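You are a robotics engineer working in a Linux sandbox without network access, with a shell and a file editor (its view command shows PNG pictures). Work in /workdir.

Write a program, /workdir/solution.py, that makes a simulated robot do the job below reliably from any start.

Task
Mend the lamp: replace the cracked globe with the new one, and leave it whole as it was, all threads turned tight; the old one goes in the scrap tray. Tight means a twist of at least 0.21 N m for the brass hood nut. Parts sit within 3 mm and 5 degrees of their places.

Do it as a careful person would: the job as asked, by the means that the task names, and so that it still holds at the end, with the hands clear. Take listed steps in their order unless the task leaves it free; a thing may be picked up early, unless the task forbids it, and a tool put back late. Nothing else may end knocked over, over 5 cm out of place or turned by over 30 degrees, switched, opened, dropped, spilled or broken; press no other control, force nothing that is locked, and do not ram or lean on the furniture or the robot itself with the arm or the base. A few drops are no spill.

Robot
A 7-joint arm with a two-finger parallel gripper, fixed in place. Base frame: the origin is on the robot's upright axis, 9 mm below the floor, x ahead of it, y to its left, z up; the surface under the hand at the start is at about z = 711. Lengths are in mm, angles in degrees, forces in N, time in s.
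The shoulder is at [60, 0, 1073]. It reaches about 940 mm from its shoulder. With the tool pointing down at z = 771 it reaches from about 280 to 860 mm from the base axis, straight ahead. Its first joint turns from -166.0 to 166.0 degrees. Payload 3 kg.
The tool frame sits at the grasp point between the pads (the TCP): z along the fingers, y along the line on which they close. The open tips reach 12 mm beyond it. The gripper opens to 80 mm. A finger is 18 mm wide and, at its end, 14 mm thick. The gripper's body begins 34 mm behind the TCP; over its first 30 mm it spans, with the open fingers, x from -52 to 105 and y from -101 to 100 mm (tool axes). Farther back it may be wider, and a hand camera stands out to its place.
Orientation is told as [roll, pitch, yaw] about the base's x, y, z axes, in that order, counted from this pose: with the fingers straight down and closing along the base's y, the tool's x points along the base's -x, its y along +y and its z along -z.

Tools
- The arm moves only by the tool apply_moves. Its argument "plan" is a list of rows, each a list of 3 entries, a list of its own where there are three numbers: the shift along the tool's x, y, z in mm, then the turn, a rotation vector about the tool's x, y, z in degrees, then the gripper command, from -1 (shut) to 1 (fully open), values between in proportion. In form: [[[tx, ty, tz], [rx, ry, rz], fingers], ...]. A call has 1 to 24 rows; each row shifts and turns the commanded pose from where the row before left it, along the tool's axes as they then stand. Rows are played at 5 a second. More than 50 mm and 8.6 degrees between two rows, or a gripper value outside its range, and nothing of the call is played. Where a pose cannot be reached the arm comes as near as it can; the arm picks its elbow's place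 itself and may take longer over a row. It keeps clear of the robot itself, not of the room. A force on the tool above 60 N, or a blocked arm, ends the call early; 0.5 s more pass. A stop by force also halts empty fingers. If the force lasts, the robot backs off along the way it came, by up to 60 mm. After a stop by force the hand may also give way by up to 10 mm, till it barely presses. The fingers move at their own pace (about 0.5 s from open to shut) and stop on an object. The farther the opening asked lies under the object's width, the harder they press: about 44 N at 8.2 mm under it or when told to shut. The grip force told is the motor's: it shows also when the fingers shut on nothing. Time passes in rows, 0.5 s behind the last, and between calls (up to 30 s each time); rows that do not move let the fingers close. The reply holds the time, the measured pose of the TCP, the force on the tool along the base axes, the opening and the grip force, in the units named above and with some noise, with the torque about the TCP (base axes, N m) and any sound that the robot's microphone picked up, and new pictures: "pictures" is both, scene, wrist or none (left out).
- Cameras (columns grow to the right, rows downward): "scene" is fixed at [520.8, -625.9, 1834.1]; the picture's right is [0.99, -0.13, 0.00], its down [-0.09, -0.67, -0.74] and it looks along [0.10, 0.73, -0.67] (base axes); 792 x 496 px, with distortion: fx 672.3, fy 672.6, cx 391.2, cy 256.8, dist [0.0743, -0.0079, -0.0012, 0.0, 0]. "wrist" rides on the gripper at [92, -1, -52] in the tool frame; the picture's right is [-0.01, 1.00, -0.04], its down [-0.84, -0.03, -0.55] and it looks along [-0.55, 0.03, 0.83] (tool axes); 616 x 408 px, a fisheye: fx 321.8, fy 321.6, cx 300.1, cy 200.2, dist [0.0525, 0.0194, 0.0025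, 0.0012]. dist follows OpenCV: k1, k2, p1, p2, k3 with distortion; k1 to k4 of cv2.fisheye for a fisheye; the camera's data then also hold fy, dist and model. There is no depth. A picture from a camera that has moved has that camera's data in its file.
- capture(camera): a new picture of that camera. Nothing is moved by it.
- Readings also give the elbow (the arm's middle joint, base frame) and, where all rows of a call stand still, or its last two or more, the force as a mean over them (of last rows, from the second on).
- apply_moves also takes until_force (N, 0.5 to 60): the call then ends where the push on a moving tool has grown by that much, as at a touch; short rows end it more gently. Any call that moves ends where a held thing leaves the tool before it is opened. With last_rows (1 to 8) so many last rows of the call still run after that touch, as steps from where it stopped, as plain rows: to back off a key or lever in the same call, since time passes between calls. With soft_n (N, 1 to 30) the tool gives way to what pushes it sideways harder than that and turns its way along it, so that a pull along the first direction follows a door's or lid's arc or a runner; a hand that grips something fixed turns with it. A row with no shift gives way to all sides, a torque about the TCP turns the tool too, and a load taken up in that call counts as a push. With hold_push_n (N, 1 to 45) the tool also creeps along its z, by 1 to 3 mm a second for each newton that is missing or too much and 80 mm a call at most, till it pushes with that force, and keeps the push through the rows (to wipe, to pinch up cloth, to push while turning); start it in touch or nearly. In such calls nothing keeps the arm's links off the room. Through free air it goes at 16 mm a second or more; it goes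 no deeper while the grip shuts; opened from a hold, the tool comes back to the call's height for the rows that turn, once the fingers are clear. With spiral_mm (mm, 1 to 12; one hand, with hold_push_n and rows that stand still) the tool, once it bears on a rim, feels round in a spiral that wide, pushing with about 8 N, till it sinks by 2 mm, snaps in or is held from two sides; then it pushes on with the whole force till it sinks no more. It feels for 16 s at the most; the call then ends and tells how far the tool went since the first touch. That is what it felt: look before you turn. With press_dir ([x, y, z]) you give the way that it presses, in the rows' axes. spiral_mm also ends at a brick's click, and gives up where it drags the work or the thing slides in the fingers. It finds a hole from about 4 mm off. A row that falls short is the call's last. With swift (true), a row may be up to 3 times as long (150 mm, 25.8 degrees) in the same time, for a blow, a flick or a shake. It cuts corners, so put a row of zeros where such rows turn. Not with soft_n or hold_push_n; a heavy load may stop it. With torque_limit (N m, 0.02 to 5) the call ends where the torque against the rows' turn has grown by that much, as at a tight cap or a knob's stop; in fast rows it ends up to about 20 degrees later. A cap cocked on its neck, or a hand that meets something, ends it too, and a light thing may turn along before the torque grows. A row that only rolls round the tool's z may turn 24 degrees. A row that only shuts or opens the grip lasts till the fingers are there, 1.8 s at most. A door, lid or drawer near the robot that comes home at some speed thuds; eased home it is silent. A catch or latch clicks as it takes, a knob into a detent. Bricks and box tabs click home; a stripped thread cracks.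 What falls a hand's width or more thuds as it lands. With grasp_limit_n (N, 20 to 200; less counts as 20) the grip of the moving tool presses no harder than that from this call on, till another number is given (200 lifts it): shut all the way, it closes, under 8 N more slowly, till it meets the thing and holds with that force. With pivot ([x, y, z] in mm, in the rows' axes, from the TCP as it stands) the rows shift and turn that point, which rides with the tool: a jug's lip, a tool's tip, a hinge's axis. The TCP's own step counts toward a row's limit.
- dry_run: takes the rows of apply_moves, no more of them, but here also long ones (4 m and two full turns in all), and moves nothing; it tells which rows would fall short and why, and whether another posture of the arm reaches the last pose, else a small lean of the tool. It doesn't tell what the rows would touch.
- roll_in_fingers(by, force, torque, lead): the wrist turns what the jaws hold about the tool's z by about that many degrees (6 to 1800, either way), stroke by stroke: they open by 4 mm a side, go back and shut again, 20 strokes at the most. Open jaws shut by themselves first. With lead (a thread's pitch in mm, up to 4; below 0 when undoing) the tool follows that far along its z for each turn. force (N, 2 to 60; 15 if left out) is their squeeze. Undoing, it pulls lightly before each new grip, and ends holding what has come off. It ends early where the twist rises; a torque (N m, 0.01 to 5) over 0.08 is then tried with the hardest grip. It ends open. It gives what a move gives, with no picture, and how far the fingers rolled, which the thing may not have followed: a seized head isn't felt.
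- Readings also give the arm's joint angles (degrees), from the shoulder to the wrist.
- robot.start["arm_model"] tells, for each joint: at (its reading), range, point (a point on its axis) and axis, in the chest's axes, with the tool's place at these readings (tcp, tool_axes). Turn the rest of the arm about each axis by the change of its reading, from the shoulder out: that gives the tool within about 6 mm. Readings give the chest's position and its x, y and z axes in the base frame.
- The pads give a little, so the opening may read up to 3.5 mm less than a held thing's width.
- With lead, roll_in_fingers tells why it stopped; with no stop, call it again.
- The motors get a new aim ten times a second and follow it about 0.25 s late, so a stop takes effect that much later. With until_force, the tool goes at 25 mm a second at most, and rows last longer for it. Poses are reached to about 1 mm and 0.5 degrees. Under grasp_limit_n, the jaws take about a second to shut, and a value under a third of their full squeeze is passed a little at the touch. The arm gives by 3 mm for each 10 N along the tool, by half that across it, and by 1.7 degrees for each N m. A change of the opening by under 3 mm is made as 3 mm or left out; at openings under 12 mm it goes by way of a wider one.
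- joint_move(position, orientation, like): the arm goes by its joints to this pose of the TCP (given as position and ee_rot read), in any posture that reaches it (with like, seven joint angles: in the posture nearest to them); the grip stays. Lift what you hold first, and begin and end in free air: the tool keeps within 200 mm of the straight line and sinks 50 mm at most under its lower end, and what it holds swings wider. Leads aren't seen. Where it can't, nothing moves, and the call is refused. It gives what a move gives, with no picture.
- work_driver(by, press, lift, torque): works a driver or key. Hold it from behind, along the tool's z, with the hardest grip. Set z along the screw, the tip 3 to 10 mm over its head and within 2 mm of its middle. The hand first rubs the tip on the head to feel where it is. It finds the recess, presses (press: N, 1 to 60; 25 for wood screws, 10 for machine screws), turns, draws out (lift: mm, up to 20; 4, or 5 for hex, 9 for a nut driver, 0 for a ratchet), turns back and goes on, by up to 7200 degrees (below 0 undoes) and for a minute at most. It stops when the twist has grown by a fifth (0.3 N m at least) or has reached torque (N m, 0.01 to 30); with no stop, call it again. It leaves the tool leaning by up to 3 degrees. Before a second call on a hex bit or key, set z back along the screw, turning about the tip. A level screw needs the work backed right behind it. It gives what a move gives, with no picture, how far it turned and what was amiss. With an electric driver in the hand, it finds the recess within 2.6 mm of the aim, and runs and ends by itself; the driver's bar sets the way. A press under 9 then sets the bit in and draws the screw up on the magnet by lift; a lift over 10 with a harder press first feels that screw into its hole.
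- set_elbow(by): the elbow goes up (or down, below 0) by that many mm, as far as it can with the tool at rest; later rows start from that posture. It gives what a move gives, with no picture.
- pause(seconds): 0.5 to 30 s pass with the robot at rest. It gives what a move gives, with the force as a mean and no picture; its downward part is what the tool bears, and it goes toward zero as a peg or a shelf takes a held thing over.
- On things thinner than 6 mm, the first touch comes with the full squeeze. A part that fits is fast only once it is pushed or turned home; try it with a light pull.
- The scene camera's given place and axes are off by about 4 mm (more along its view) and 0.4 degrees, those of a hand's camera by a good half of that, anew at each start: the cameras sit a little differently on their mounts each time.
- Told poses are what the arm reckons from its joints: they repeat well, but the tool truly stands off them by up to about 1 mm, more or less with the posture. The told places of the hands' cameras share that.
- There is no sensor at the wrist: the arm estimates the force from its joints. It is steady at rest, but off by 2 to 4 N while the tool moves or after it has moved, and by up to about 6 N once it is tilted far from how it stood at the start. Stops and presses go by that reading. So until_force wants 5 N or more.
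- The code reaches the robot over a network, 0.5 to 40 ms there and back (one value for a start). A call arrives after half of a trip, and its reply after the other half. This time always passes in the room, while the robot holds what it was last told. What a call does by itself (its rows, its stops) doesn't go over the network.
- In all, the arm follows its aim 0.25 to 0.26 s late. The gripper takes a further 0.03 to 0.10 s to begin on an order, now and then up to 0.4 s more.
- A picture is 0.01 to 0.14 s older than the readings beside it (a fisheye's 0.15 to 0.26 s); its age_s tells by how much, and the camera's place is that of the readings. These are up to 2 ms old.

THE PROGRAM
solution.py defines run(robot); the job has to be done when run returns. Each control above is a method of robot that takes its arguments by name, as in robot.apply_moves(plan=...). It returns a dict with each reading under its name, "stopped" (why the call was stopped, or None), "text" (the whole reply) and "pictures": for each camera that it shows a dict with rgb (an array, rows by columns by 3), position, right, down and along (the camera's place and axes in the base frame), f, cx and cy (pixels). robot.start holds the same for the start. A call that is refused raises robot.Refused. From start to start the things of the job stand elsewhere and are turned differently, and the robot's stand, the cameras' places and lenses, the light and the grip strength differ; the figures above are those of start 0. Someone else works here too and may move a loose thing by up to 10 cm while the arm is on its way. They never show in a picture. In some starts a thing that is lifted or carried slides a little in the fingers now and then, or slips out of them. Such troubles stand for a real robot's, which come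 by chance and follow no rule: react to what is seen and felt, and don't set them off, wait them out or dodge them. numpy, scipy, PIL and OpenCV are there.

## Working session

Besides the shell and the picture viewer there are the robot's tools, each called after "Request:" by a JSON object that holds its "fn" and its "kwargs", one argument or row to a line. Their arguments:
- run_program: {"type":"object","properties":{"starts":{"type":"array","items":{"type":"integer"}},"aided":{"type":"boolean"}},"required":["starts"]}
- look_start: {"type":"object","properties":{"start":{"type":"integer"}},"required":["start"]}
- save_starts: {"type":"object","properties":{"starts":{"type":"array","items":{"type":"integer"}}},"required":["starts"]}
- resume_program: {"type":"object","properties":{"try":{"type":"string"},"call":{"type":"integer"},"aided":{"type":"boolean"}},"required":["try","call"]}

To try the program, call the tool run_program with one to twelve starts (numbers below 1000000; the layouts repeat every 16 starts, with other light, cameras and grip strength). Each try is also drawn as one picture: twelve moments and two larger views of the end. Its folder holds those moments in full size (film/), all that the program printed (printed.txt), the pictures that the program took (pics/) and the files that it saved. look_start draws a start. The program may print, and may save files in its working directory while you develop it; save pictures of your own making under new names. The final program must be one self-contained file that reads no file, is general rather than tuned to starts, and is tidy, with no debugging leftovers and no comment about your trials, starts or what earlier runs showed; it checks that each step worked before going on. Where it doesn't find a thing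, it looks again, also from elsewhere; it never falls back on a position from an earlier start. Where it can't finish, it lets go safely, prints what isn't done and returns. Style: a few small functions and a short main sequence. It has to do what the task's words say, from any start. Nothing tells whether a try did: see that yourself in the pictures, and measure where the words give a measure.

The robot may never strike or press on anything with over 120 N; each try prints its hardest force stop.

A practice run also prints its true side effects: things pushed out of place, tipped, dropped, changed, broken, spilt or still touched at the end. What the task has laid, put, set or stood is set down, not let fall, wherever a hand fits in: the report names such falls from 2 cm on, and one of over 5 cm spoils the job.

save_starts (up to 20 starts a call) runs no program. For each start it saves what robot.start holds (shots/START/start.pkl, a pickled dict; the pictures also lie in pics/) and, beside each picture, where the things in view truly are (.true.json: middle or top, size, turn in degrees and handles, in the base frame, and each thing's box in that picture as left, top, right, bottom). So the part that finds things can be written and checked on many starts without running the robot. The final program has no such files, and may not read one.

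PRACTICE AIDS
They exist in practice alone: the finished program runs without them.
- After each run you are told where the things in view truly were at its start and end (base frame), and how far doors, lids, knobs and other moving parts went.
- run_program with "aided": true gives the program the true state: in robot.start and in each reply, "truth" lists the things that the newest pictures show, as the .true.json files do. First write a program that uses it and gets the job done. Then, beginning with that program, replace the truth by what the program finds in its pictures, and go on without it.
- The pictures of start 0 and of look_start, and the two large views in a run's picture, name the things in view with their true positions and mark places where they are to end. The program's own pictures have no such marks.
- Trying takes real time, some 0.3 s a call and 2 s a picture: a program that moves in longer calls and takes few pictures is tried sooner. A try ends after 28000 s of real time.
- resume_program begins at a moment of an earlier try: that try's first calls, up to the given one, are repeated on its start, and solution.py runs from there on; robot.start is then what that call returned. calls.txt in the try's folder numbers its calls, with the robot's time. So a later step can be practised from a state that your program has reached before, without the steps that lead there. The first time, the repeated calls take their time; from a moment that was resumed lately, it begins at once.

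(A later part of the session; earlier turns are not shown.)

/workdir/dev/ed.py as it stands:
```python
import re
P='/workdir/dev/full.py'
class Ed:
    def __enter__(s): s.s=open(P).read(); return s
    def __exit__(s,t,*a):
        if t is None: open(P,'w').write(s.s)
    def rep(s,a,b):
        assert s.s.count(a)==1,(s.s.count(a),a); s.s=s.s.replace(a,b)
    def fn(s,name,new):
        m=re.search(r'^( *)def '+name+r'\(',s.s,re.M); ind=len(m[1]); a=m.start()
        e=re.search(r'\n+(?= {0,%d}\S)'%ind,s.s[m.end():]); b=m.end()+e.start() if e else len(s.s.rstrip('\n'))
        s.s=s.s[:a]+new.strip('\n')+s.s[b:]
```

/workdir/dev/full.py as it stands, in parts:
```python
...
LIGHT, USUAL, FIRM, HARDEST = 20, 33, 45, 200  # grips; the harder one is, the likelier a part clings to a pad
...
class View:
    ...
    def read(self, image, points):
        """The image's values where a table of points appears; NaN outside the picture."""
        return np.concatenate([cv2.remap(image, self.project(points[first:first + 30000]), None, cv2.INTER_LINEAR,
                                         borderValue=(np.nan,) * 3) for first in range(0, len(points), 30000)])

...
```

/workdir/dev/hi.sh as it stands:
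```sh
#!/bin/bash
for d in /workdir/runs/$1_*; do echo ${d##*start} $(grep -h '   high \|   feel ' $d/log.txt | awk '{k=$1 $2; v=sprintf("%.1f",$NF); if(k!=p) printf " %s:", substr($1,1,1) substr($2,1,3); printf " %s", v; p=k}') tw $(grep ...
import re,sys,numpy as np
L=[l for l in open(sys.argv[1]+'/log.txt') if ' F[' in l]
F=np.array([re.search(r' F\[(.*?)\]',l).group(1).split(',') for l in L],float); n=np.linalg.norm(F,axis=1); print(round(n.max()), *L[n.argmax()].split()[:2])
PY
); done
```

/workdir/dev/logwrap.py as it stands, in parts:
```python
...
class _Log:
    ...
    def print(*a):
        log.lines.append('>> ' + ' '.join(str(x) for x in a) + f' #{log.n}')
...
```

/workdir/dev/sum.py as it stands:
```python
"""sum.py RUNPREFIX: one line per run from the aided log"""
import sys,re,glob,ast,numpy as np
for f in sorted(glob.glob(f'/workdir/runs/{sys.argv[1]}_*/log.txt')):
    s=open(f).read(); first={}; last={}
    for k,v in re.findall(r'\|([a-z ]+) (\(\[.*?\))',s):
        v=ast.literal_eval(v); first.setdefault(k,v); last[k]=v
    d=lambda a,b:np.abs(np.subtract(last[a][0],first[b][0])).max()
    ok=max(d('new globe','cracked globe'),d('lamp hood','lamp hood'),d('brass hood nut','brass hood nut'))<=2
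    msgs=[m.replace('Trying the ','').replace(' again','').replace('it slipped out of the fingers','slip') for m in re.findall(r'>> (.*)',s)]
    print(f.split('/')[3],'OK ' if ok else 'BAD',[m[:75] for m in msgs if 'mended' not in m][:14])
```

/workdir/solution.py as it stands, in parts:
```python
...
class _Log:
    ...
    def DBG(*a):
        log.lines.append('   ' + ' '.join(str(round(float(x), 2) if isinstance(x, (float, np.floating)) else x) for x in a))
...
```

```bash
cd /workdir/dev; python3 sum.py 037; ./hi.sh 037; for s in 184 179; do grep "unscrew " ../runs/037_start$s/log.txt | sed -E 's/.* (w[0-9.\/]+) /\1/; s/ q\[.*//' | head -20 | tr '\n' ';' | sed 's/|brass hood nut//g'; echo; done; sed -n 592,625p full.py
```

```text
037_start179 OK  []
037_start184 OK  ['nut: slip. #55', 'nut: slip. #110']
179 fnut: 1.9 hnew: 1.5 fnew: 0.1 hhoo: 0.4 fhoo: 0.1 hnut: 0.0 fnut: -0.1 0.2 tw 0.19 0.34 maxF 10 #40 measure_lamp>touch>lift
184 fnut: 2.9 -0.2 2.7 hnew: 0.7 fnew: -0.4 fhoo: -8.0 hhoo: -1.6 fhoo: -0.2 hnut: 3.1 3.1 3.0 2.4 fnut: 0.7 -0.1 tw 0.07 0.48 maxF 14 #93 take>unscrew>comes_free
w23.5/65.9  ([384, 376, 871], 156, 0);w23.8/19.4  ([384, 376, 872], -5, 0);w24.4/18.9  ([384, 376, 872], -165, 0);w23.5/18.8  ([384, 376, 873], 35, 0);w24.4/16.8  ([384, 376, 873], -125, 0);w23.1/66.0  ([384, 376, 874], 75, 0);w24.4/19.3  ([384, 376, 875], -85, 0);w23.8/19.0  ([384, 376, 875], 114, 0);w24.2/18.2  ([384, 376, 876], -46, 0);w24.2/18.5  ([383, 376, 876], 154, 0);
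w25.0/17.8  ([667, 340, 942], 151, 0);w26.2/17.8  ([667, 340, 943], -9, 0);w25.0/17.4  ([667, 340, 943], -169, 0);w26.0/17.7  ([667, 340, 944], 32, 0);w25.3/17.9  ([667, 340, 945], -128, 0);w25.8/17.9  ([667, 340, 945], 70, 0);w25.3/16.8  ([667, 340, 946], -86, 0);w25.7/18.2  ([667, 340, 946], 114, 0);w25.7/18.6  ([667, 340, 947], -45, 0);w25.3/18.3  ([668, 340, 947], 155, 1);
    def room(self, pose, hand, columns):
        """How far the hand and the wrist stay from the columns; below zero if they would meet the table."""
        axes, wrist = tool_axes(pose), self.arm.wrist(pose)
        joints = [pose[:3] - 140 * axes[:, 2], pose[:3] - 220 * axes[:, 2], wrist,
                  wrist + 75 * direction(self.arm.bearing(pose) + 90)]
        points = np.vstack([pose[:3] + hand @ axes.T, joints])
        radii = np.repeat([0, 55], [len(hand), len(joints)])
        if min(points[:, 2] - radii) < self.table + 2:
            return -1
        beside, above = apart(points[:, None], columns) - columns[:, 2], points[:, 2:] - columns[:, 3]
        return min(np.hypot(beside.clip(0), above.clip(0)).min(1) - radii)

    def awkwardness(self, pose):
        """The cost of a pose that winds the wrist up, bends it back, or is like one in which something went wrong."""
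        bearing = self.arm.bearing(pose)
        bent_back = pose[3:5] @ direction(bearing - 90)[:2] - (apart(pose, self.arm.shoulder) - 250) / 10
        mishaps = sum(np.all(abs(failed - pose) < (25, 25, np.inf, 8, 8, 25)) for failed in self.failed)
        return 0.05 * abs(pose[5] - bearing) + 2 * max(0, bent_back) + 40 * mishaps

    def choose(self, part, options):
        """Of the options (cost, point, yaw, leans), the cheapest that has room and is in reach, or None."""
        arm, hand, columns, rated = self.arm, hand_points(part.width + 20), self.obstacles(part), []
        for cost, point, yaw, *leans in options:
            poses = [arm.pose(point, yaw, lean) for lean in leans]
            room = min(self.room(pose, hand, columns) for pose in poses)
            if room > 2 and -105 < poses[0][5] - arm.bearing(point) < 195:
                rated.append((cost + self.awkwardness(poses[0]) + 400 / min(room, 45), (point, yaw, leans[0]), poses))
        for cost, (point, yaw, lean), poses in sorted(rated, key=itemgetter(0))[:200]:
            if arm.reaches(arm.pose(at(point, self.cruise()), yaw, lean), *poses):
                DBG("choose", round(cost), point, round(yaw), lean, len(poses), round(self.room(poses[0], hand, columns)))
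                return point, yaw, lean
        DBG("choose nothing of", len(rated))
        return None
```

```bash
cd /workdir/dev; python3 - <<'EOF'
from ed import Ed
with Ed() as e:
    e.rep("LIGHT, USUAL, FIRM, HARDEST = 20, 33, 45, 200  # grips; the harder one is, the likelier a part clings to a pad",
          "LIGHT, USUAL, FIRM, HARDEST = 20, 36, 45, 200  # grip limits; a hard grip can make a part cling to a pad")
    e.rep("with suppress(Mishap, Stuck):\n            if arm.held:", "with suppress(Mishap, Stuck, self.robot.Refused):\n            if arm.held:")
EOF
cat > final.sh <<'EOF'
#!/bin/bash
grep -v '^ *DBG(' /workdir/dev/full.py > /workdir/solution.py
cd /workdir; python3 -c "import ast;ast.parse(open('solution.py').read())"; awk 'length>120{print FNR": "length}' solution.py; grep -c DBG solution.py; wc -l solution.py; python3 -m pyflakes solution.py 2>/dev/null; md5sum solution.py
EOF
chmod +x final.sh; ./final.sh; grep -n "#" ../solution.py | cut -c1-150; grep -n "truth\|open(\|pickle" ../solution.py
```

```text
0
915 solution.py
54e800dae31ae8bccd7ff26ef29eba9b  solution.py
17:# Hues, as the first two channels of View.colour give them.
20:# The lamp's proportions as cylinders (radius, foot, top) above the table; its width and height are measured.
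30:TIP, PALM = 12, 34               # the finger tips reach beyond the TCP, the palm stands behind it
31:LIGHT, USUAL, FIRM, HARDEST = 20, 36, 45, 200  # grip limits; a hard grip can make a part cling to a pad
32:LEANS = range(-55, 45, 5)        # of the hand, to stand a fallen part up or to get close to the lamp
33:STROKE = (-60, 140)              # the yaws, from the lamp's bearing, between which the nut is turned
37:SEEN = 0.4                       # the least score of a thing that is really there
49:# ---------------------------------------------------------------- geometry
110:# ---------------------------------------------------------------- seeing
162:    shape: list           # cylinders about its centre
163:    tilts: tuple          # at which it can rest
165:    width: float          # where it is gripped
166:    hold: float           # the TCP's height over its centre
167:    seat: np.ndarray      # its centre on the lamp
168:    centre: np.ndarray    # None while its place is unknown
300:# ---------------------------------------------------------------- moving
438:# ---------------------------------------------------------------- the job
447:        self.carried, self.load = None, np.array([0 * UP, -UP])  # its centre and axis in the tool's frame
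448:        self.failed = []  # the hand's poses at mishaps
455:    # ------------------------------------------------------------ looking
458:        self.robot.pause(seconds=0.5)  # pictures lag behind the arm
557:    # ------------------------------------------------------------ keeping clear
681:            if np.any(abs(arm.measured() - arm.aim) > (4, 4, 3, 0.8, 0.8, 2)):  # a stop has shifted the aim
686:    # ------------------------------------------------------------ taking and putting
714:            self.load[1] *= -1  # a globe may stand on either end
791:    # ------------------------------------------------------------ the nut
796:        if norm(self.arm.reading["ft_force"][:2]) > 12:  # a pad clings to it
858:    # ------------------------------------------------------------ whole steps
```

Request:
{"fn": "run_program", "kwargs": {
  "starts": [200,201,202,203,204,205,206,207,208,209,210,211]
}}

```text
start 200: the program ran to its end; ended at 709 s after 499 calls; force stops 0; side effects: none; picture: runs/038_start200/film.png
truly, at the start (base frame, mm): new globe middle [476.0, 528.0, 683.0], turned -24.0 degrees; lamp hood middle [384.0, 376.0, 849.0], turned -44.0 degrees; brass hood nut middle [384.0, 376.0, 871.0], turned -44.0 degrees; cracked globe middle [384.0, 376.0, 806.0], turned -44.0 degrees; scrap tray top [302.0, 611.0, 651.0], turned -73.0 degrees
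truly, at the end (base frame, mm): new globe middle [384.0, 376.0, 806.0], turned 4.0 degrees; lamp hood middle [384.0, 376.0, 849.0], turned -41.0 degrees; brass hood nut middle [384.0, 376.0, 871.0], turned 81.0 degrees; cracked globe middle [304.0, 615.0, 687.0], turned -25.0 degrees; scrap tray top [302.0, 611.0, 651.0], turned -73.0 degrees
The lamp is mended, and the cracked globe is in the scrap tray.

start 201: the program ran to its end; ended at 655 s after 413 calls; force stops 0; side effects: none; picture: runs/038_start201/film.png
truly, at the start (base frame, mm): new globe middle [668.0, 351.0, 755.0], turned -166.0 degrees; lamp hood middle [588.0, 468.0, 930.0], turned -42.0 degrees; brass hood nut middle [588.0, 468.0, 953.0], turned -42.0 degrees; cracked globe middle [588.0, 468.0, 884.0], turned -42.0 degrees; scrap tray top [477.0, 689.0, 721.0], turned -28.0 degrees
truly, at the end (base frame, mm): new globe middle [589.0, 469.0, 884.0], turned 117.0 degrees; lamp hood middle [589.0, 468.0, 930.0], turned -33.0 degrees; brass hood nut middle [588.0, 468.0, 953.0], turned -42.0 degrees; cracked globe middle [477.0, 692.0, 759.0], turned -24.0 degrees; scrap tray top [477.0, 689.0, 721.0], turned -28.0 degrees
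The lamp is mended, and the cracked globe is in the scrap tray.

start 202: the program ran to its end; ended at 965 s after 600 calls; force stops 0; side effects: none; picture: runs/038_start202/film.png
truly, at the start (base frame, mm): new globe middle [578.0, 514.0, 713.0], turned -90.0 degrees; lamp hood middle [538.0, 635.0, 862.0], turned -39.0 degrees; brass hood nut middle [538.0, 635.0, 882.0], turned -39.0 degrees; cracked globe middle [538.0, 635.0, 823.0], turned -39.0 degrees; scrap tray top [320.0, 723.0, 684.0], turned 12.0 degrees
truly, at the end (base frame, mm): new globe middle [539.0, 635.0, 823.0], turned -138.0 degrees; lamp hood middle [539.0, 635.0, 862.0], turned -36.0 degrees; brass hood nut middle [538.0, 635.0, 882.0], turned 42.0 degrees; cracked globe middle [322.0, 728.0, 716.0], turned -17.0 degrees; scrap tray top [320.0, 723.0, 684.0], turned 12.0 degrees
Trying the nut again: the arm stopped: stopped in row 9: the held thing left the tool; the commanded pose is now the measured one.
The lamp is mended, and the cracked globe is in the scrap tray.

start 203: the program ran to its end; ended at 609 s after 388 calls; force stops 0; side effects: none; picture: runs/038_start203/film.png
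truly, at the start (base frame, mm): new globe middle [614.0, 319.0, 703.0], turned -35.0 degrees; lamp hood middle [546.0, 565.0, 852.0], turned -38.0 degrees; brass hood nut middle [546.0, 565.0, 872.0], turned -38.0 degrees; cracked globe middle [546.0, 565.0, 813.0], turned -38.0 degrees; scrap tray top [343.0, 676.0, 674.0], turned -53.0 degrees
truly, at the end (base frame, mm): new globe middle [545.0, 564.0, 813.0], turned -16.0 degrees; lamp hood middle [546.0, 565.0, 852.0], turned -38.0 degrees; brass hood nut middle [546.0, 565.0, 872.0], turned -43.0 degrees; cracked globe middle [342.0, 676.0, 706.0], turned -15.0 degrees; scrap tray top [343.0, 676.0, 674.0], turned -53.0 degrees
The lamp is mended, and the cracked globe is in the scrap tray.

start 204: the program ran to its end; ended at 699 s after 466 calls; force stops 0; side effects: none; picture: runs/038_start204/film.png
truly, at the start (base frame, mm): new globe middle [581.0, -158.0, 816.0], turned 88.0 degrees; lamp hood middle [713.0, -20.0, 999.0], turned -85.0 degrees; brass hood nut middle [713.0, -20.0, 1023.0], turned -85.0 degrees; cracked globe middle [713.0, -20.0, 952.0], turned -85.0 degrees; scrap tray top [695.0, 342.0, 781.0], turned -45.0 degrees
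truly, at the end (base frame, mm): new globe middle [714.0, -21.0, 952.0], turned 90.0 degrees; lamp hood middle [713.0, -20.0, 999.0], turned -75.0 degrees; brass hood nut middle [713.0, -20.0, 1023.0], turned 69.0 degrees; cracked globe middle [694.0, 342.0, 821.0], turned -55.0 degrees; scrap tray top [695.0, 342.0, 781.0], turned -45.0 degrees
Trying the new globe again: it slipped out of the fingers.
The lamp is mended, and the cracked globe is in the scrap tray.

start 205: the program ran to its end; ended at 702 s after 460 calls; force stops 0; side effects: none; picture: runs/038_start205/film.png
truly, at the start (base frame, mm): new globe middle [573.0, 336.0, 868.0], turned -38.0 degrees; lamp hood middle [451.0, 445.0, 1053.0], turned -38.0 degrees; brass hood nut middle [451.0, 445.0, 1077.0], turned -38.0 degrees; cracked globe middle [451.0, 445.0, 1005.0], turned -38.0 degrees; scrap tray top [253.0, 523.0, 832.0], turned -76.0 degrees
truly, at the end (base frame, mm): new globe middle [451.0, 446.0, 1005.0], turned 11.0 degrees; lamp hood middle [452.0, 445.0, 1053.0], turned -15.0 degrees; brass hood nut middle [451.0, 445.0, 1077.0], turned 87.0 degrees; cracked globe middle [255.0, 528.0, 872.0], turned -17.0 degrees; scrap tray top [253.0, 523.0, 832.0], turned -76.0 degrees
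The lamp is mended, and the cracked globe is in the scrap tray.

start 206: the program ran to its end; ended at 817 s after 531 calls; force stops 0; side effects: none; picture: runs/038_start206/film.png
truly, at the start (base frame, mm): new globe middle [319.0, -679.0, 837.0], turned 36.0 degrees; lamp hood middle [395.0, -557.0, 1012.0], turned -129.0 degrees; brass hood nut middle [395.0, -557.0, 1035.0], turned -129.0 degrees; cracked globe middle [395.0, -557.0, 966.0], turned -129.0 degrees; scrap tray top [595.0, -281.0, 803.0], turned -103.0 degrees
truly, at the end (base frame, mm): new globe middle [395.0, -557.0, 966.0], turned 30.0 degrees; lamp hood middle [396.0, -557.0, 1012.0], turned -134.0 degrees; brass hood nut middle [395.0, -557.0, 1035.0], turned -63.0 degrees; cracked globe middle [597.0, -280.0, 841.0], turned -98.0 degrees; scrap tray top [595.0, -281.0, 803.0], turned -103.0 degrees
Trying the new globe again: it slipped out of the fingers.
The lamp is mended, and the cracked globe is in the scrap tray.

start 207: the program ran to its end; ended at 654 s after 418 calls; force stops 0; side effects: none; picture: runs/038_start207/film.png
truly, at the start (base frame, mm): new globe middle [756.0, 265.0, 709.0], turned -14.0 degrees; lamp hood middle [685.0, 370.0, 880.0], turned -48.0 degrees; brass hood nut middle [685.0, 370.0, 902.0], turned -48.0 degrees; cracked globe middle [685.0, 370.0, 835.0], turned -48.0 degrees; scrap tray top [413.0, 465.0, 676.0], turned -57.0 degrees
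truly, at the end (base frame, mm): new globe middle [685.0, 370.0, 835.0], turned -104.0 degrees; lamp hood middle [685.0, 370.0, 880.0], turned -44.0 degrees; brass hood nut middle [685.0, 370.0, 902.0], turned -53.0 degrees; cracked globe middle [411.0, 470.0, 713.0], turned -25.0 degrees; scrap tray top [413.0, 465.0, 676.0], turned -57.0 degrees
The lamp is mended, and the cracked globe is in the scrap tray.

start 208: the program ran to its end; ended at 612 s after 407 calls; force stops 0; side effects: none; picture: runs/038_start208/film.png
truly, at the start (base frame, mm): new globe middle [641.0, 189.0, 747.0], turned -40.0 degrees; lamp hood middle [628.0, 452.0, 914.0], turned -79.0 degrees; brass hood nut middle [628.0, 452.0, 936.0], turned -79.0 degrees; cracked globe middle [628.0, 452.0, 871.0], turned -79.0 degrees; scrap tray top [525.0, 643.0, 715.0], turned -73.0 degrees
truly, at the end (base frame, mm): new globe middle [629.0, 452.0, 871.0], turned -21.0 degrees; lamp hood middle [629.0, 452.0, 914.0], turned -80.0 degrees; brass hood nut middle [628.0, 452.0, 936.0], turned 76.0 degrees; cracked globe middle [526.0, 647.0, 751.0], turned -65.0 degrees; scrap tray top [525.0, 643.0, 715.0], turned -73.0 degrees
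The lamp is mended, and the cracked globe is in the scrap tray.

start 209: the program ran to its end; ended at 604 s after 394 calls; force stops 0; side effects: none; picture: runs/038_start209/film.png
truly, at the start (base frame, mm): new globe middle [620.0, 170.0, 783.0], turned -15.0 degrees; lamp hood middle [630.0, 358.0, 939.0], turned -50.0 degrees; brass hood nut middle [630.0, 358.0, 960.0], turned -50.0 degrees; cracked globe middle [630.0, 358.0, 899.0], turned -50.0 degrees; scrap tray top [531.0, 660.0, 753.0], turned -18.0 degrees
truly, at the end (base frame, mm): new globe middle [630.0, 358.0, 899.0], turned -23.0 degrees; lamp hood middle [631.0, 358.0, 939.0], turned -53.0 degrees; brass hood nut middle [630.0, 358.0, 960.0], turned 72.0 degrees; cracked globe middle [534.0, 658.0, 787.0], turned -27.0 degrees; scrap tray top [531.0, 660.0, 753.0], turned -18.0 degrees
The lamp is mended, and the cracked globe is in the scrap tray.

start 210: the program ran to its end; ended at 629 s after 416 calls; force stops 0; side effects: none; picture: runs/038_start210/film.png
truly, at the start (base frame, mm): new globe middle [662.0, -168.0, 716.0], turned -168.0 degrees; lamp hood middle [644.0, -33.0, 872.0], turned -91.0 degrees; brass hood nut middle [644.0, -33.0, 892.0], turned -91.0 degrees; cracked globe middle [644.0, -33.0, 831.0], turned -91.0 degrees; scrap tray top [594.0, 156.0, 686.0], turned -53.0 degrees
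truly, at the end (base frame, mm): new globe middle [644.0, -33.0, 831.0], turned -131.0 degrees; lamp hood middle [643.0, -33.0, 872.0], turned -82.0 degrees; brass hood nut middle [644.0, -33.0, 892.0], turned 48.0 degrees; cracked globe middle [594.0, 155.0, 720.0], turned -102.0 degrees; scrap tray top [595.0, 157.0, 686.0], turned -53.0 degrees; scrap tray middle [595.0, 157.0, 699.0], turned -53.0 degrees
The lamp is mended, and the cracked globe is in the scrap tray.

start 211: the program ran to its end; ended at 699 s after 498 calls; force stops 0; side effects: none; picture: runs/038_start211/film.png
truly, at the start (base frame, mm): new globe middle [717.0, 209.0, 745.0], turned 83.0 degrees; lamp hood middle [667.0, 340.0, 919.0], turned -48.0 degrees; brass hood nut middle [667.0, 340.0, 942.0], turned -48.0 degrees; cracked globe middle [667.0, 340.0, 874.0], turned -48.0 degrees; scrap tray top [420.0, 595.0, 712.0], turned -33.0 degrees
truly, at the end (base frame, mm): new globe middle [668.0, 341.0, 874.0], turned 2.0 degrees; lamp hood middle [668.0, 341.0, 919.0], turned -47.0 degrees; brass hood nut middle [667.0, 340.0, 942.0], turned 77.0 degrees; cracked globe middle [415.0, 595.0, 749.0], turned -18.0 degrees; scrap tray top [420.0, 595.0, 712.0], turned -33.0 degrees
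The lamp is mended, and the cracked globe is in the scrap tray.
```

View /workdir/runs/038_start205/film.png

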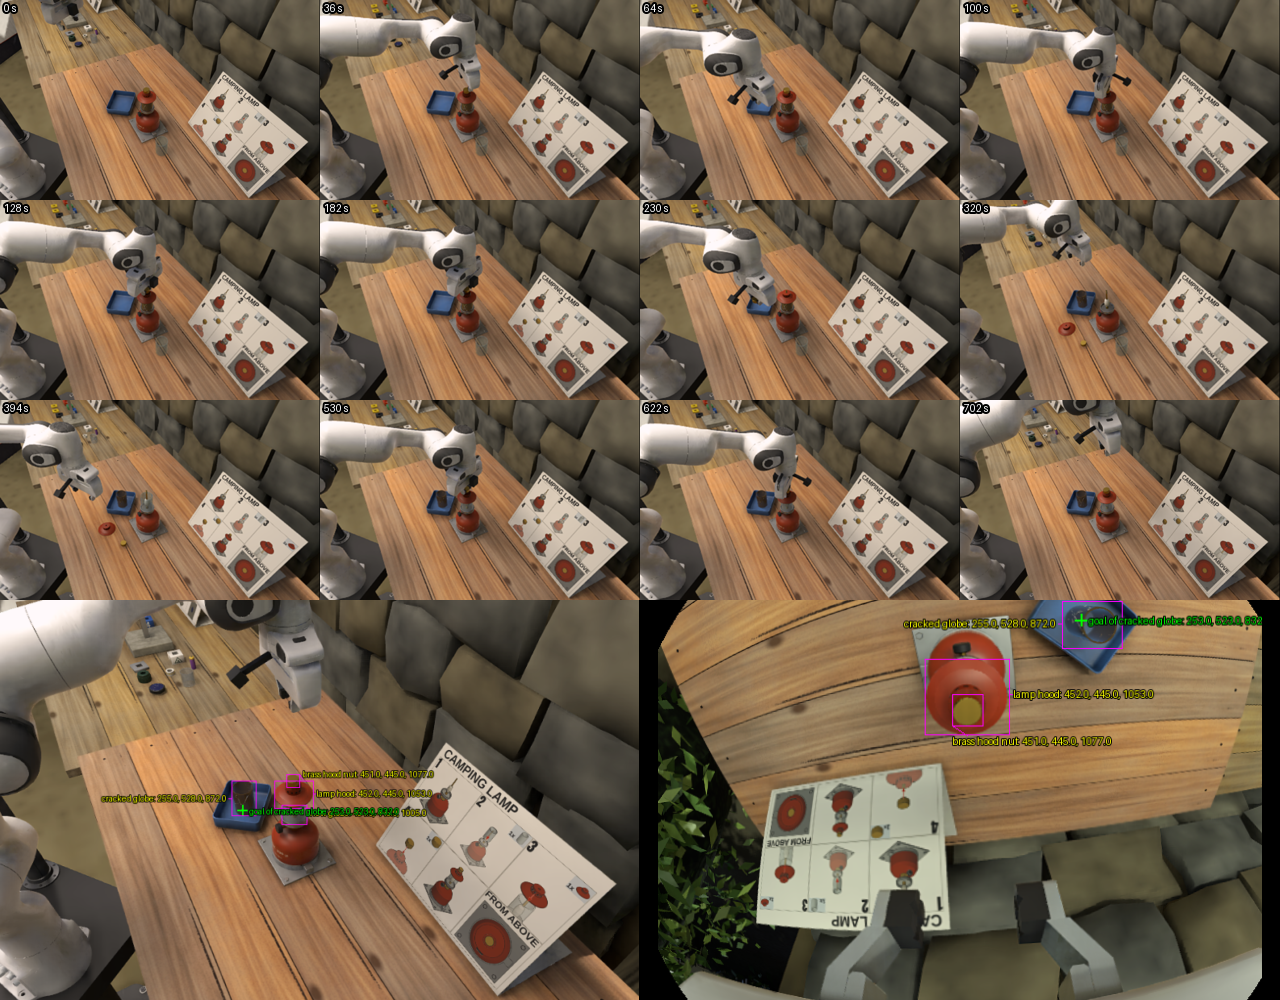

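View /workdir/runs/038_start202/film.png

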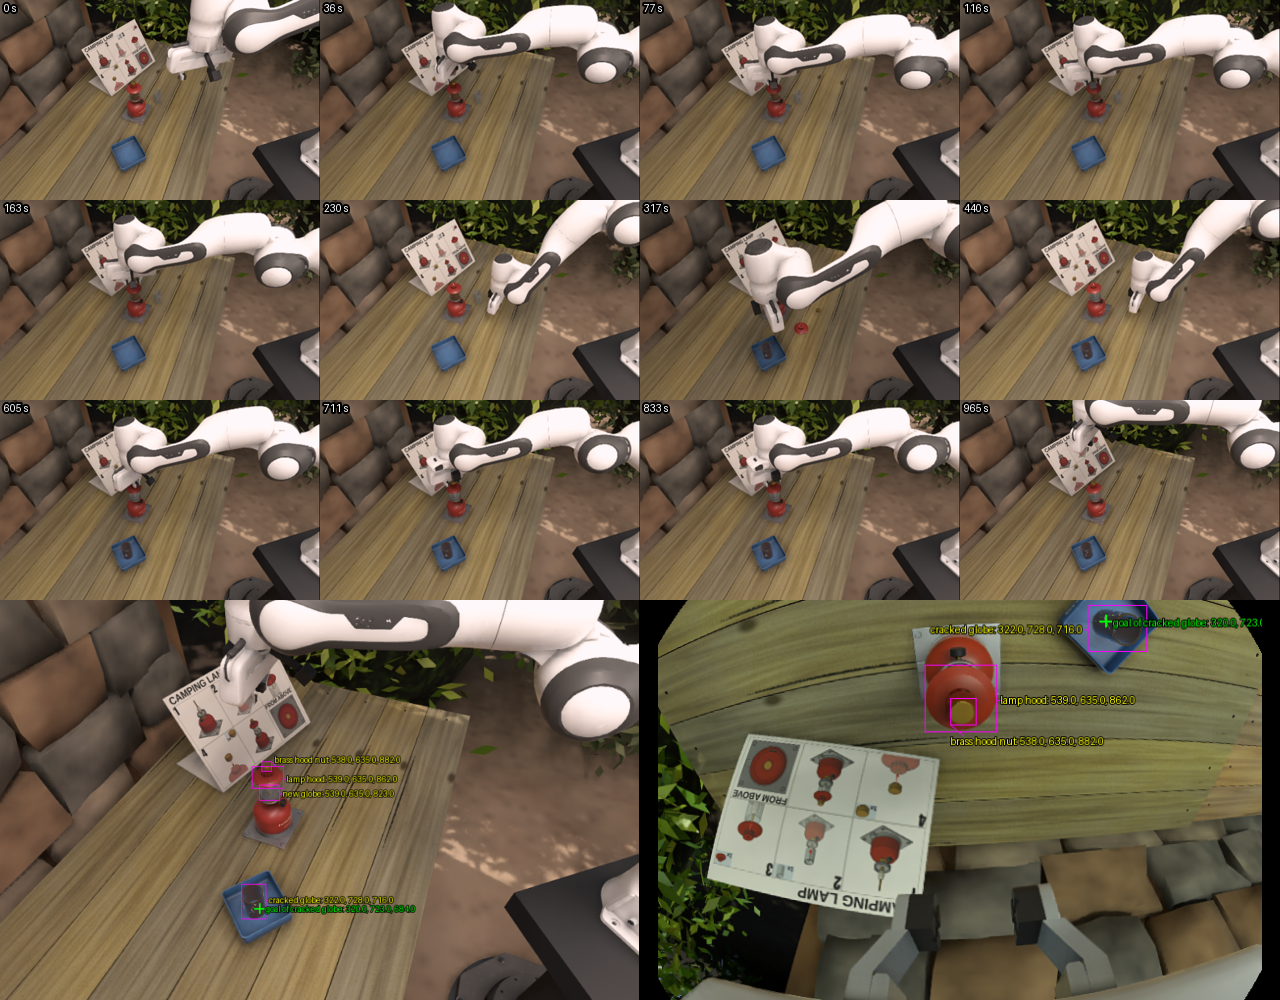

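```bash
cd /workdir; ls runs/038_start205 runs/038_start205/pics | head -60
```

```text
runs/038_start205:
calls.txt
film
film.png
pics
printed.txt
solution.py

runs/038_start205/pics:
000_scene.json
000_scene.png
000_wrist.json
000_wrist.png
005_wrist.json
005_wrist.png
010_wrist.json
010_wrist.png
014_wrist.json
014_wrist.png
017_scene.json
017_scene.png
020_wrist.json
020_wrist.png
025_wrist.json
025_wrist.png
029_wrist.json
029_wrist.png
032_wrist.json
032_wrist.png
188_wrist.json
188_wrist.png
211_wrist.json
211_wrist.png
236_wrist.json
236_wrist.png
239_wrist.json
239_wrist.png
244_wrist.json
244_wrist.png
250_wrist.json
250_wrist.png
287_wrist.json
287_wrist.png
293_wrist.json
293_wrist.png
307_wrist.json
307_wrist.png
311_wrist.json
311_wrist.png
315_wrist.json
315_wrist.png
317_scene.json
317_scene.png
322_wrist.json
322_wrist.png
328_wrist.json
328_wrist.png
362_wrist.json
362_wrist.png
368_wrist.json
```

```bash
cd /workdir/dev; cp ../solution.py final_v038.py; cp full.py full_v038.py; cat full.py logwrap.py > ../solution.py
```

```text
(no output)
```

Request:
{"fn": "run_program", "kwargs": {
  "starts": [202,186,187,188,189,190,191,192,193,194,196,199],
  "aided": true
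}}

```text
start 202: the program ran to its end; ended at 782 s after 505 calls; force stops 0; side effects: none; picture: runs/039_start202/film.png
truly, at the start (base frame, mm): new globe middle [578.0, 514.0, 713.0], turned -90.0 degrees; lamp hood middle [538.0, 635.0, 862.0], turned -39.0 degrees; brass hood nut middle [538.0, 635.0, 882.0], turned -39.0 degrees; cracked globe middle [538.0, 635.0, 823.0], turned -39.0 degrees; scrap tray top [320.0, 723.0, 684.0], turned 12.0 degrees
truly, at the end (base frame, mm): new globe middle [539.0, 635.0, 823.0], turned 125.0 degrees; lamp hood middle [538.0, 635.0, 862.0], turned -26.0 degrees; brass hood nut middle [538.0, 635.0, 882.0], turned -1.0 degrees; cracked globe middle [321.0, 727.0, 716.0], turned -140.0 degrees; scrap tray top [320.0, 723.0, 684.0], turned 12.0 degrees
['The lamp is mended, and the cracked globe is in the scrap'] real 624

start 186: the program ran to its end; ended at 734 s after 521 calls; force stops 0; side effects: none; picture: runs/039_start186/film.png
truly, at the start (base frame, mm): new globe middle [578.0, 514.0, 713.0], turned -90.0 degrees; lamp hood middle [538.0, 635.0, 862.0], turned -39.0 degrees; brass hood nut middle [538.0, 635.0, 882.0], turned -39.0 degrees; cracked globe middle [538.0, 635.0, 823.0], turned -39.0 degrees; scrap tray top [320.0, 723.0, 684.0], turned 12.0 degrees
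truly, at the end (base frame, mm): new globe middle [539.0, 635.0, 823.0], turned -137.0 degrees; lamp hood middle [539.0, 635.0, 862.0], turned -35.0 degrees; brass hood nut middle [538.0, 635.0, 882.0], turned -49.0 degrees; cracked globe middle [319.0, 724.0, 716.0], turned -21.0 degrees; scrap tray top [320.0, 723.0, 684.0], turned 12.0 degrees
['The lamp is mended, and the cracked globe is in the scrap'] real 680

start 187: the program ran to its end; ended at 625 s after 434 calls; force stops 0; side effects: none; picture: runs/039_start187/film.png
truly, at the start (base frame, mm): new globe middle [614.0, 319.0, 703.0], turned -35.0 degrees; lamp hood middle [546.0, 564.0, 852.0], turned -38.0 degrees; brass hood nut middle [546.0, 564.0, 872.0], turned -38.0 degrees; cracked globe middle [546.0, 564.0, 813.0], turned -38.0 degrees; scrap tray top [344.0, 676.0, 674.0], turned -53.0 degrees
truly, at the end (base frame, mm): new globe middle [546.0, 565.0, 813.0], turned -16.0 degrees; lamp hood middle [546.0, 564.0, 852.0], turned -35.0 degrees; brass hood nut middle [546.0, 564.0, 872.0], turned 1.0 degrees; cracked globe middle [344.0, 678.0, 706.0], turned -20.0 degrees; scrap tray top [344.0, 676.0, 674.0], turned -53.0 degrees
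['The lamp is mended, and the cracked globe is in the scrap'] real 551

start 188: the program ran to its end; ended at 621 s after 392 calls; force stops 0; side effects: none; picture: runs/039_start188/film.png
truly, at the start (base frame, mm): new globe middle [581.0, -158.0, 816.0], turned 88.0 degrees; lamp hood middle [713.0, -20.0, 999.0], turned -85.0 degrees; brass hood nut middle [713.0, -20.0, 1023.0], turned -85.0 degrees; cracked globe middle [713.0, -20.0, 952.0], turned -85.0 degrees; scrap tray top [695.0, 342.0, 781.0], turned -45.0 degrees
truly, at the end (base frame, mm): new globe middle [714.0, -20.0, 952.0], turned 94.0 degrees; lamp hood middle [714.0, -20.0, 999.0], turned -86.0 degrees; brass hood nut middle [713.0, -20.0, 1023.0], turned 77.0 degrees; cracked globe middle [694.0, 346.0, 821.0], turned -54.0 degrees; scrap tray top [695.0, 342.0, 781.0], turned -45.0 degrees
['The lamp is mended, and the cracked globe is in the scrap'] real 536

start 189: the program ran to its end; ended at 662 s after 422 calls; force stops 0; side effects: none; picture: runs/039_start189/film.png
truly, at the start (base frame, mm): new globe middle [573.0, 336.0, 868.0], turned -38.0 degrees; lamp hood middle [451.0, 445.0, 1053.0], turned -38.0 degrees; brass hood nut middle [451.0, 445.0, 1077.0], turned -38.0 degrees; cracked globe middle [451.0, 445.0, 1005.0], turned -38.0 degrees; scrap tray top [253.0, 523.0, 832.0], turned -76.0 degrees
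truly, at the end (base frame, mm): new globe middle [452.0, 445.0, 1005.0], turned 14.0 degrees; lamp hood middle [452.0, 446.0, 1053.0], turned -29.0 degrees; brass hood nut middle [451.0, 445.0, 1077.0], turned 72.0 degrees; cracked globe middle [255.0, 527.0, 872.0], turned -17.0 degrees; scrap tray top [253.0, 523.0, 832.0], turned -76.0 degrees
['The lamp is mended, and the cracked globe is in the scrap'] real 542

start 190: the program ran to its end; ended at 759 s after 472 calls; force stops 0; side effects: none; picture: runs/039_start190/film.png
truly, at the start (base frame, mm): new globe middle [319.0, -679.0, 837.0], turned 36.0 degrees; lamp hood middle [395.0, -557.0, 1012.0], turned -129.0 degrees; brass hood nut middle [395.0, -557.0, 1035.0], turned -129.0 degrees; cracked globe middle [395.0, -557.0, 966.0], turned -129.0 degrees; scrap tray top [595.0, -281.0, 803.0], turned -103.0 degrees
truly, at the end (base frame, mm): new globe middle [395.0, -558.0, 966.0], turned 62.0 degrees; lamp hood middle [395.0, -557.0, 1012.0], turned -130.0 degrees; brass hood nut middle [395.0, -557.0, 1035.0], turned -56.0 degrees; cracked globe middle [602.0, -274.0, 841.0], turned -104.0 degrees; scrap tray top [595.0, -281.0, 803.0], turned -103.0 degrees
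['The lamp is mended, and the cracked globe is in the scrap'] real 637

start 191: the program ran to its end; ended at 720 s after 517 calls; force stops 0; side effects: none; picture: runs/039_start191/film.png
truly, at the start (base frame, mm): new globe middle [756.0, 266.0, 709.0], turned -14.0 degrees; lamp hood middle [685.0, 370.0, 880.0], turned -48.0 degrees; brass hood nut middle [685.0, 370.0, 902.0], turned -48.0 degrees; cracked globe middle [685.0, 370.0, 835.0], turned -48.0 degrees; scrap tray top [412.0, 465.0, 676.0], turned -57.0 degrees
truly, at the end (base frame, mm): new globe middle [686.0, 371.0, 835.0], turned -103.0 degrees; lamp hood middle [686.0, 371.0, 880.0], turned -46.0 degrees; brass hood nut middle [685.0, 370.0, 902.0], turned -61.0 degrees; cracked globe middle [414.0, 472.0, 713.0], turned -25.0 degrees; scrap tray top [412.0, 465.0, 676.0], turned -57.0 degrees
['The lamp is mended, and the cracked globe is in the scrap'] real 678

start 192: the program ran to its end; ended at 666 s after 457 calls; force stops 0; side effects: none; picture: runs/039_start192/film.png
truly, at the start (base frame, mm): new globe middle [641.0, 189.0, 747.0], turned -40.0 degrees; lamp hood middle [628.0, 452.0, 914.0], turned -79.0 degrees; brass hood nut middle [628.0, 452.0, 936.0], turned -79.0 degrees; cracked globe middle [628.0, 452.0, 871.0], turned -79.0 degrees; scrap tray top [525.0, 643.0, 715.0], turned -73.0 degrees
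truly, at the end (base frame, mm): new globe middle [629.0, 452.0, 871.0], turned -21.0 degrees; lamp hood middle [629.0, 452.0, 914.0], turned -70.0 degrees; brass hood nut middle [628.0, 452.0, 936.0], turned 86.0 degrees; cracked globe middle [529.0, 643.0, 751.0], turned -66.0 degrees; scrap tray top [525.0, 643.0, 715.0], turned -73.0 degrees
['The lamp is mended, and the cracked globe is in the scrap'] real 572

start 193: the program ran to its end; ended at 707 s after 498 calls; force stops 0; side effects: none; picture: runs/039_start193/film.png
truly, at the start (base frame, mm): new globe middle [620.0, 170.0, 783.0], turned -15.0 degrees; lamp hood middle [630.0, 358.0, 939.0], turned -50.0 degrees; brass hood nut middle [630.0, 358.0, 960.0], turned -50.0 degrees; cracked globe middle [630.0, 358.0, 899.0], turned -50.0 degrees; scrap tray top [531.0, 660.0, 753.0], turned -18.0 degrees
truly, at the end (base frame, mm): new globe middle [630.0, 358.0, 899.0], turned -22.0 degrees; lamp hood middle [631.0, 358.0, 939.0], turned -48.0 degrees; brass hood nut middle [630.0, 358.0, 960.0], turned 55.0 degrees; cracked globe middle [531.0, 655.0, 787.0], turned -57.0 degrees; scrap tray top [531.0, 660.0, 753.0], turned -18.0 degrees
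['The lamp is mended, and the cracked globe is in the scrap'] real 685

start 194: the program ran to its end; ended at 600 s after 401 calls; force stops 0; side effects: none; picture: runs/039_start194/film.png
truly, at the start (base frame, mm): new globe middle [662.0, -168.0, 716.0], turned -168.0 degrees; lamp hood middle [644.0, -33.0, 872.0], turned -91.0 degrees; brass hood nut middle [644.0, -33.0, 892.0], turned -91.0 degrees; cracked globe middle [644.0, -33.0, 831.0], turned -91.0 degrees; scrap tray top [594.0, 156.0, 686.0], turned -53.0 degrees
truly, at the end (base frame, mm): new globe middle [644.0, -33.0, 831.0], turned -132.0 degrees; lamp hood middle [644.0, -33.0, 872.0], turned -83.0 degrees; brass hood nut middle [644.0, -33.0, 892.0], turned 38.0 degrees; cracked globe middle [597.0, 159.0, 720.0], turned -101.0 degrees; scrap tray top [594.0, 156.0, 686.0], turned -53.0 degrees
['The lamp is mended, and the cracked globe is in the scrap'] real 518

start 196: the program ran to its end; ended at 645 s after 431 calls; force stops 0; side effects: none; picture: runs/039_start196/film.png
truly, at the start (base frame, mm): new globe middle [755.0, 222.0, 793.0], turned 77.0 degrees; lamp hood middle [629.0, 418.0, 968.0], turned -50.0 degrees; brass hood nut middle [629.0, 418.0, 991.0], turned -50.0 degrees; cracked globe middle [629.0, 418.0, 923.0], turned -50.0 degrees; scrap tray top [434.0, 611.0, 759.0], turned -42.0 degrees
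truly, at the end (base frame, mm): new globe middle [630.0, 418.0, 923.0], turned 93.0 degrees; lamp hood middle [630.0, 418.0, 968.0], turned -54.0 degrees; brass hood nut middle [629.0, 418.0, 991.0], turned -36.0 degrees; cracked globe middle [432.0, 620.0, 797.0], turned -28.0 degrees; scrap tray top [434.0, 611.0, 759.0], turned -42.0 degrees
['The lamp is mended, and the cracked globe is in the scrap'] real 546

start 199: the program ran to its end; ended at 720 s after 500 calls; force stops 0; side effects: none; picture: runs/039_start199/film.png
truly, at the start (base frame, mm): new globe middle [676.0, -427.0, 770.0], turned 75.0 degrees; lamp hood middle [726.0, -232.0, 929.0], turned -96.0 degrees; brass hood nut middle [726.0, -232.0, 950.0], turned -96.0 degrees; cracked globe middle [726.0, -232.0, 888.0], turned -96.0 degrees; scrap tray top [671.0, 95.0, 740.0], turned -127.0 degrees
truly, at the end (base frame, mm): new globe middle [725.0, -232.0, 888.0], turned 85.0 degrees; lamp hood middle [725.0, -231.0, 929.0], turned -94.0 degrees; brass hood nut middle [726.0, -232.0, 950.0], turned 30.0 degrees; cracked globe middle [674.0, 94.0, 774.0], turned -67.0 degrees; scrap tray top [671.0, 95.0, 740.0], turned -127.0 degrees
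['The lamp is mended, and the cracked globe is in the scrap'] real 661
```

```bash
cd /workdir/dev; python3 sum.py 039; ./hi.sh 039
```

```text
039_start186 OK  []
039_start187 OK  []
039_start188 OK  []
039_start189 OK  []
039_start190 OK  ['cracked globe: slip. #187']
039_start191 OK  []
039_start192 OK  ['nut: slip. #279']
039_start193 OK  []
039_start194 OK  []
039_start196 OK  []
039_start199 OK  []
039_start202 OK  ['cracked globe: slip. #182', 'new globe: slip. #231']
186 fnut: 14.6 hnew: 0.7 fnew: 0.1 hhoo: 0.6 fhoo: -0.2 hnut: -0.2 fnut: -0.1 0.1 tw 0.33 0.33 maxF 15 #113 <lambda>>take>unscrew
187 fnut: 4.4 hnew: 0.1 fnew: 0.1 hhoo: 3.3 3.3 3.3 3.2 3.4 3.5 3.4 3.5 fhoo: -0.2 hnut: 3.4 4.7 4.5 4.0 -0.6 fnut: -0.2 tw 0.46 maxF 10 #344 screw_on>start_thread>comes_free
188 fnut: 3.3 hnew: 1.8 fnew: 0.1 hhoo: 0.4 fhoo: 0.2 hnut: 0.4 fnut: 0.2 tw 0.49 maxF 11 #74 take>unscrew>comes_free
189 fnut: 11.9 hnew: 0.5 fnew: 0.0 hhoo: 0.6 fhoo: -0.2 hnut: 1.4 fnut: -0.2 tw 0.47 maxF 13 #52 take>unscrew>comes_free
190 fnut: 3.1 fcra: 0.2 hnew: 1.6 fnew: 0.1 hhoo: 0.6 fhoo: -0.2 hnut: 1.1 fnut: 0.2 tw 0.51 maxF 14 #101 take>unscrew>comes_free
191 fnut: -1.1 hnew: 0.2 fnew: 0.2 hhoo: 0.5 fhoo: -0.0 hnut: 1.2 fnut: 0.3 -0.0 tw 0.31 0.34 maxF 11 #52 take>unscrew>comes_free
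192 fnut: 5.9 hnew: 0.3 fnew: 0.1 hhoo: 0.0 fhoo: -0.2 fnut: -7.0 hnut: 6.8 6.8 6.8 6.8 6.8 6.8 6.8 6.8 fnut: -0.1 tw 0.45 maxF 13 #73 take>unscrew>comes_free
193 fnut: 4.5 hnew: 1.5 fnew: 0.2 hhoo: -0.1 fhoo: -0.2 hnut: 0.1 fnut: -0.1 0.0 tw 0.4 0.34 maxF 10 #52 take>unscrew>comes_free
194 fnut: 4.7 hnew: 0.9 fnew: 0.2 hhoo: 0.4 fhoo: -0.2 hnut: -0.6 fnut: 0.0 tw 0.46 maxF 12 #122 take>unscrew>comes_free
196 fnut: 3.7 fnew: -8.2 hnew: -0.5 fnew: 0.2 hhoo: 0.3 fhoo: 0.1 hnut: 2.0 fnut: -0.0 tw 0.48 maxF 11 #292 feel>touch>lift
199 fnut: 9.8 hnew: 0.9 fnew: 0.2 hhoo: 0.5 fhoo: 0.1 hnut: 0.2 fnut: 0.2 0.2 tw 0.4 0.43 maxF 10 #278 feel>touch>lift
202 fnut: 12.6 fcra: 0.1 fnew: -7.2 hnew: 0.5 fnew: 0.1 hhoo: -0.3 fhoo: -0.1 hnut: -0.1 fnut: -0.1 tw 0.45 maxF 14 #101 take>unscrew>comes_free
```

```bash
cd /workdir/runs/038_start202; ls pics | grep png | tail -6 | tr '\n' ' '; echo; awk '{d=$2-p; p=$2; if($1>=285 && $1<=420) printf "%s:%.1f ", $1, d}' calls.txt; cat ../03[29]_*/stops.txt | sort | uniq -c | sort -rn | cut -c1-220
```

```text
237_wrist.png 243_wrist.png 279_wrist.png 285_wrist.png 319_wrist.png 326_wrist.png 
285:0.0 286:0.6 287:0.7 288:2.8 289:2.7 290:0.7 291:2.1 292:1.9 293:1.7 294:4.1 295:1.9 296:0.7 297:0.7 298:0.7 299:0.7 300:3.8 301:0.7 302:0.7 303:1.4 304:0.7 305:0.7 306:0.7 307:1.7 308:1.4 309:0.7 310:0.7 311:0.7 312:1.7 313:0.7 314:1.1 315:0.7 316:1.5 317:0.7 318:2.7 319:2.3 320:2.7 321:1.7 322:0.7 323:2.7 324:2.4 325:2.6 326:1.8 327:0.7 328:2.7 329:2.3 330:2.7 331:1.7 332:0.8 333:2.7 334:2.3 335:2.7 336:1.8 337:0.7 338:2.8 339:2.3 340:2.9 341:1.7 342:0.7 343:2.7 344:2.3 345:2.7 346:2.2 347:0.6 348:2.8 349:2.5 350:2.7 351:1.7 352:0.7 353:2.7 354:2.3 355:2.7 356:1.7 357:0.7 358:2.8 359:2.3 360:2.7 361:1.8 362:0.7 363:2.7 364:2.3 365:2.7 366:1.7 367:0.7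 368:2.7 369:2.3 370:2.7 371:2.2 372:0.7 373:2.7 374:2.3 375:2.9 376:2.0 377:0.9 378:1.1 379:0.7 380:2.3 381:5.3 382:0.7 383:0.7 384:0.9 385:0.7 386:1.3 387:2.7 388:0.7 389:1.1 390:0.7 391:1.3 392:1.9 393:1.1 394:0.7 395:1.8 396:0.6 397:0.8 398:1.3 399:2.7 400:1.3 401:0.7 402:1.3 403:0.7 404:2.7 405:1.9 406:2.8 407:0.9 408:0.7 409:1.5 410:0.7 411:2.7 412:2.1 413:2.7 414:1.1 415:0.7 416:1.3 417:0.7 418:2.7 419:1.9 420:3.2      24 stopped in row : the force on the tool changed by as much as was asked; the commanded pose now lies on the row's line, as far along as the tool got // []
      4 stopped in row : the held thing left the tool; the commanded pose is now the measured one // []
```

```bash
cd /workdir/dev; cat > ../solution.py <<'EOF'
def run(robot):
    s = robot.start
    print(s["stopped"], s["position"], s["grip_width"], s["grasp_force"], [t for t in robot.capture(camera="wrist")["truth"] if "nut" in t["name"]])
EOF
```

```text
(no output)
```

Request:
{"fn": "resume_program", "kwargs": {
  "try": "038_start202",
  "call": 375,
  "aided": true
}}

```text
start 202: the program ran to its end; ended at 605 s after 1 calls; force stops 0; side effects: mend nut is still touched; picture: runs/040_start202/film.png
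truly, at the start (base frame, mm): new globe middle [578.0, 514.0, 713.0], turned -90.0 degrees; lamp hood middle [538.0, 635.0, 862.0], turned -39.0 degrees; brass hood nut middle [538.0, 635.0, 882.0], turned -39.0 degrees; cracked globe middle [538.0, 635.0, 823.0], turned -39.0 degrees; scrap tray top [320.0, 723.0, 684.0], turned 12.0 degrees
truly, at the end (base frame, mm): new globe middle [539.0, 635.0, 823.0], turned -138.0 degrees; lamp hood middle [539.0, 635.0, 862.0], turned -36.0 degrees; brass hood nut middle [538.0, 635.0, 882.0], turned 14.0 degrees; cracked globe middle [322.0, 728.0, 716.0], turned -17.0 degrees; scrap tray top [320.0, 723.0, 684.0], turned 12.0 degrees; scrap tray middle [320.0, 723.0, 697.0], turned 12.0 degrees; leaflet middle [868.0, 637.0, 800.0], turned -55.0 degrees
stopped in row 9: the held thing left the tool; the commanded pose is now the measured one [522.0, 624.7, 891.9] 0.0 4.6 [{'name': 'brass hood nut', 'centre': [538.0, 635.0, 882.0], 'size': [22.0, 22.0, 15.0], 'yaw': 14.0, 'tilt': 0, 'foot_top_z': [874.0, 889.0]}]
```

```bash
cd /workdir/dev; cp final_v038.py ../solution.py
```

```text
(no output)
```

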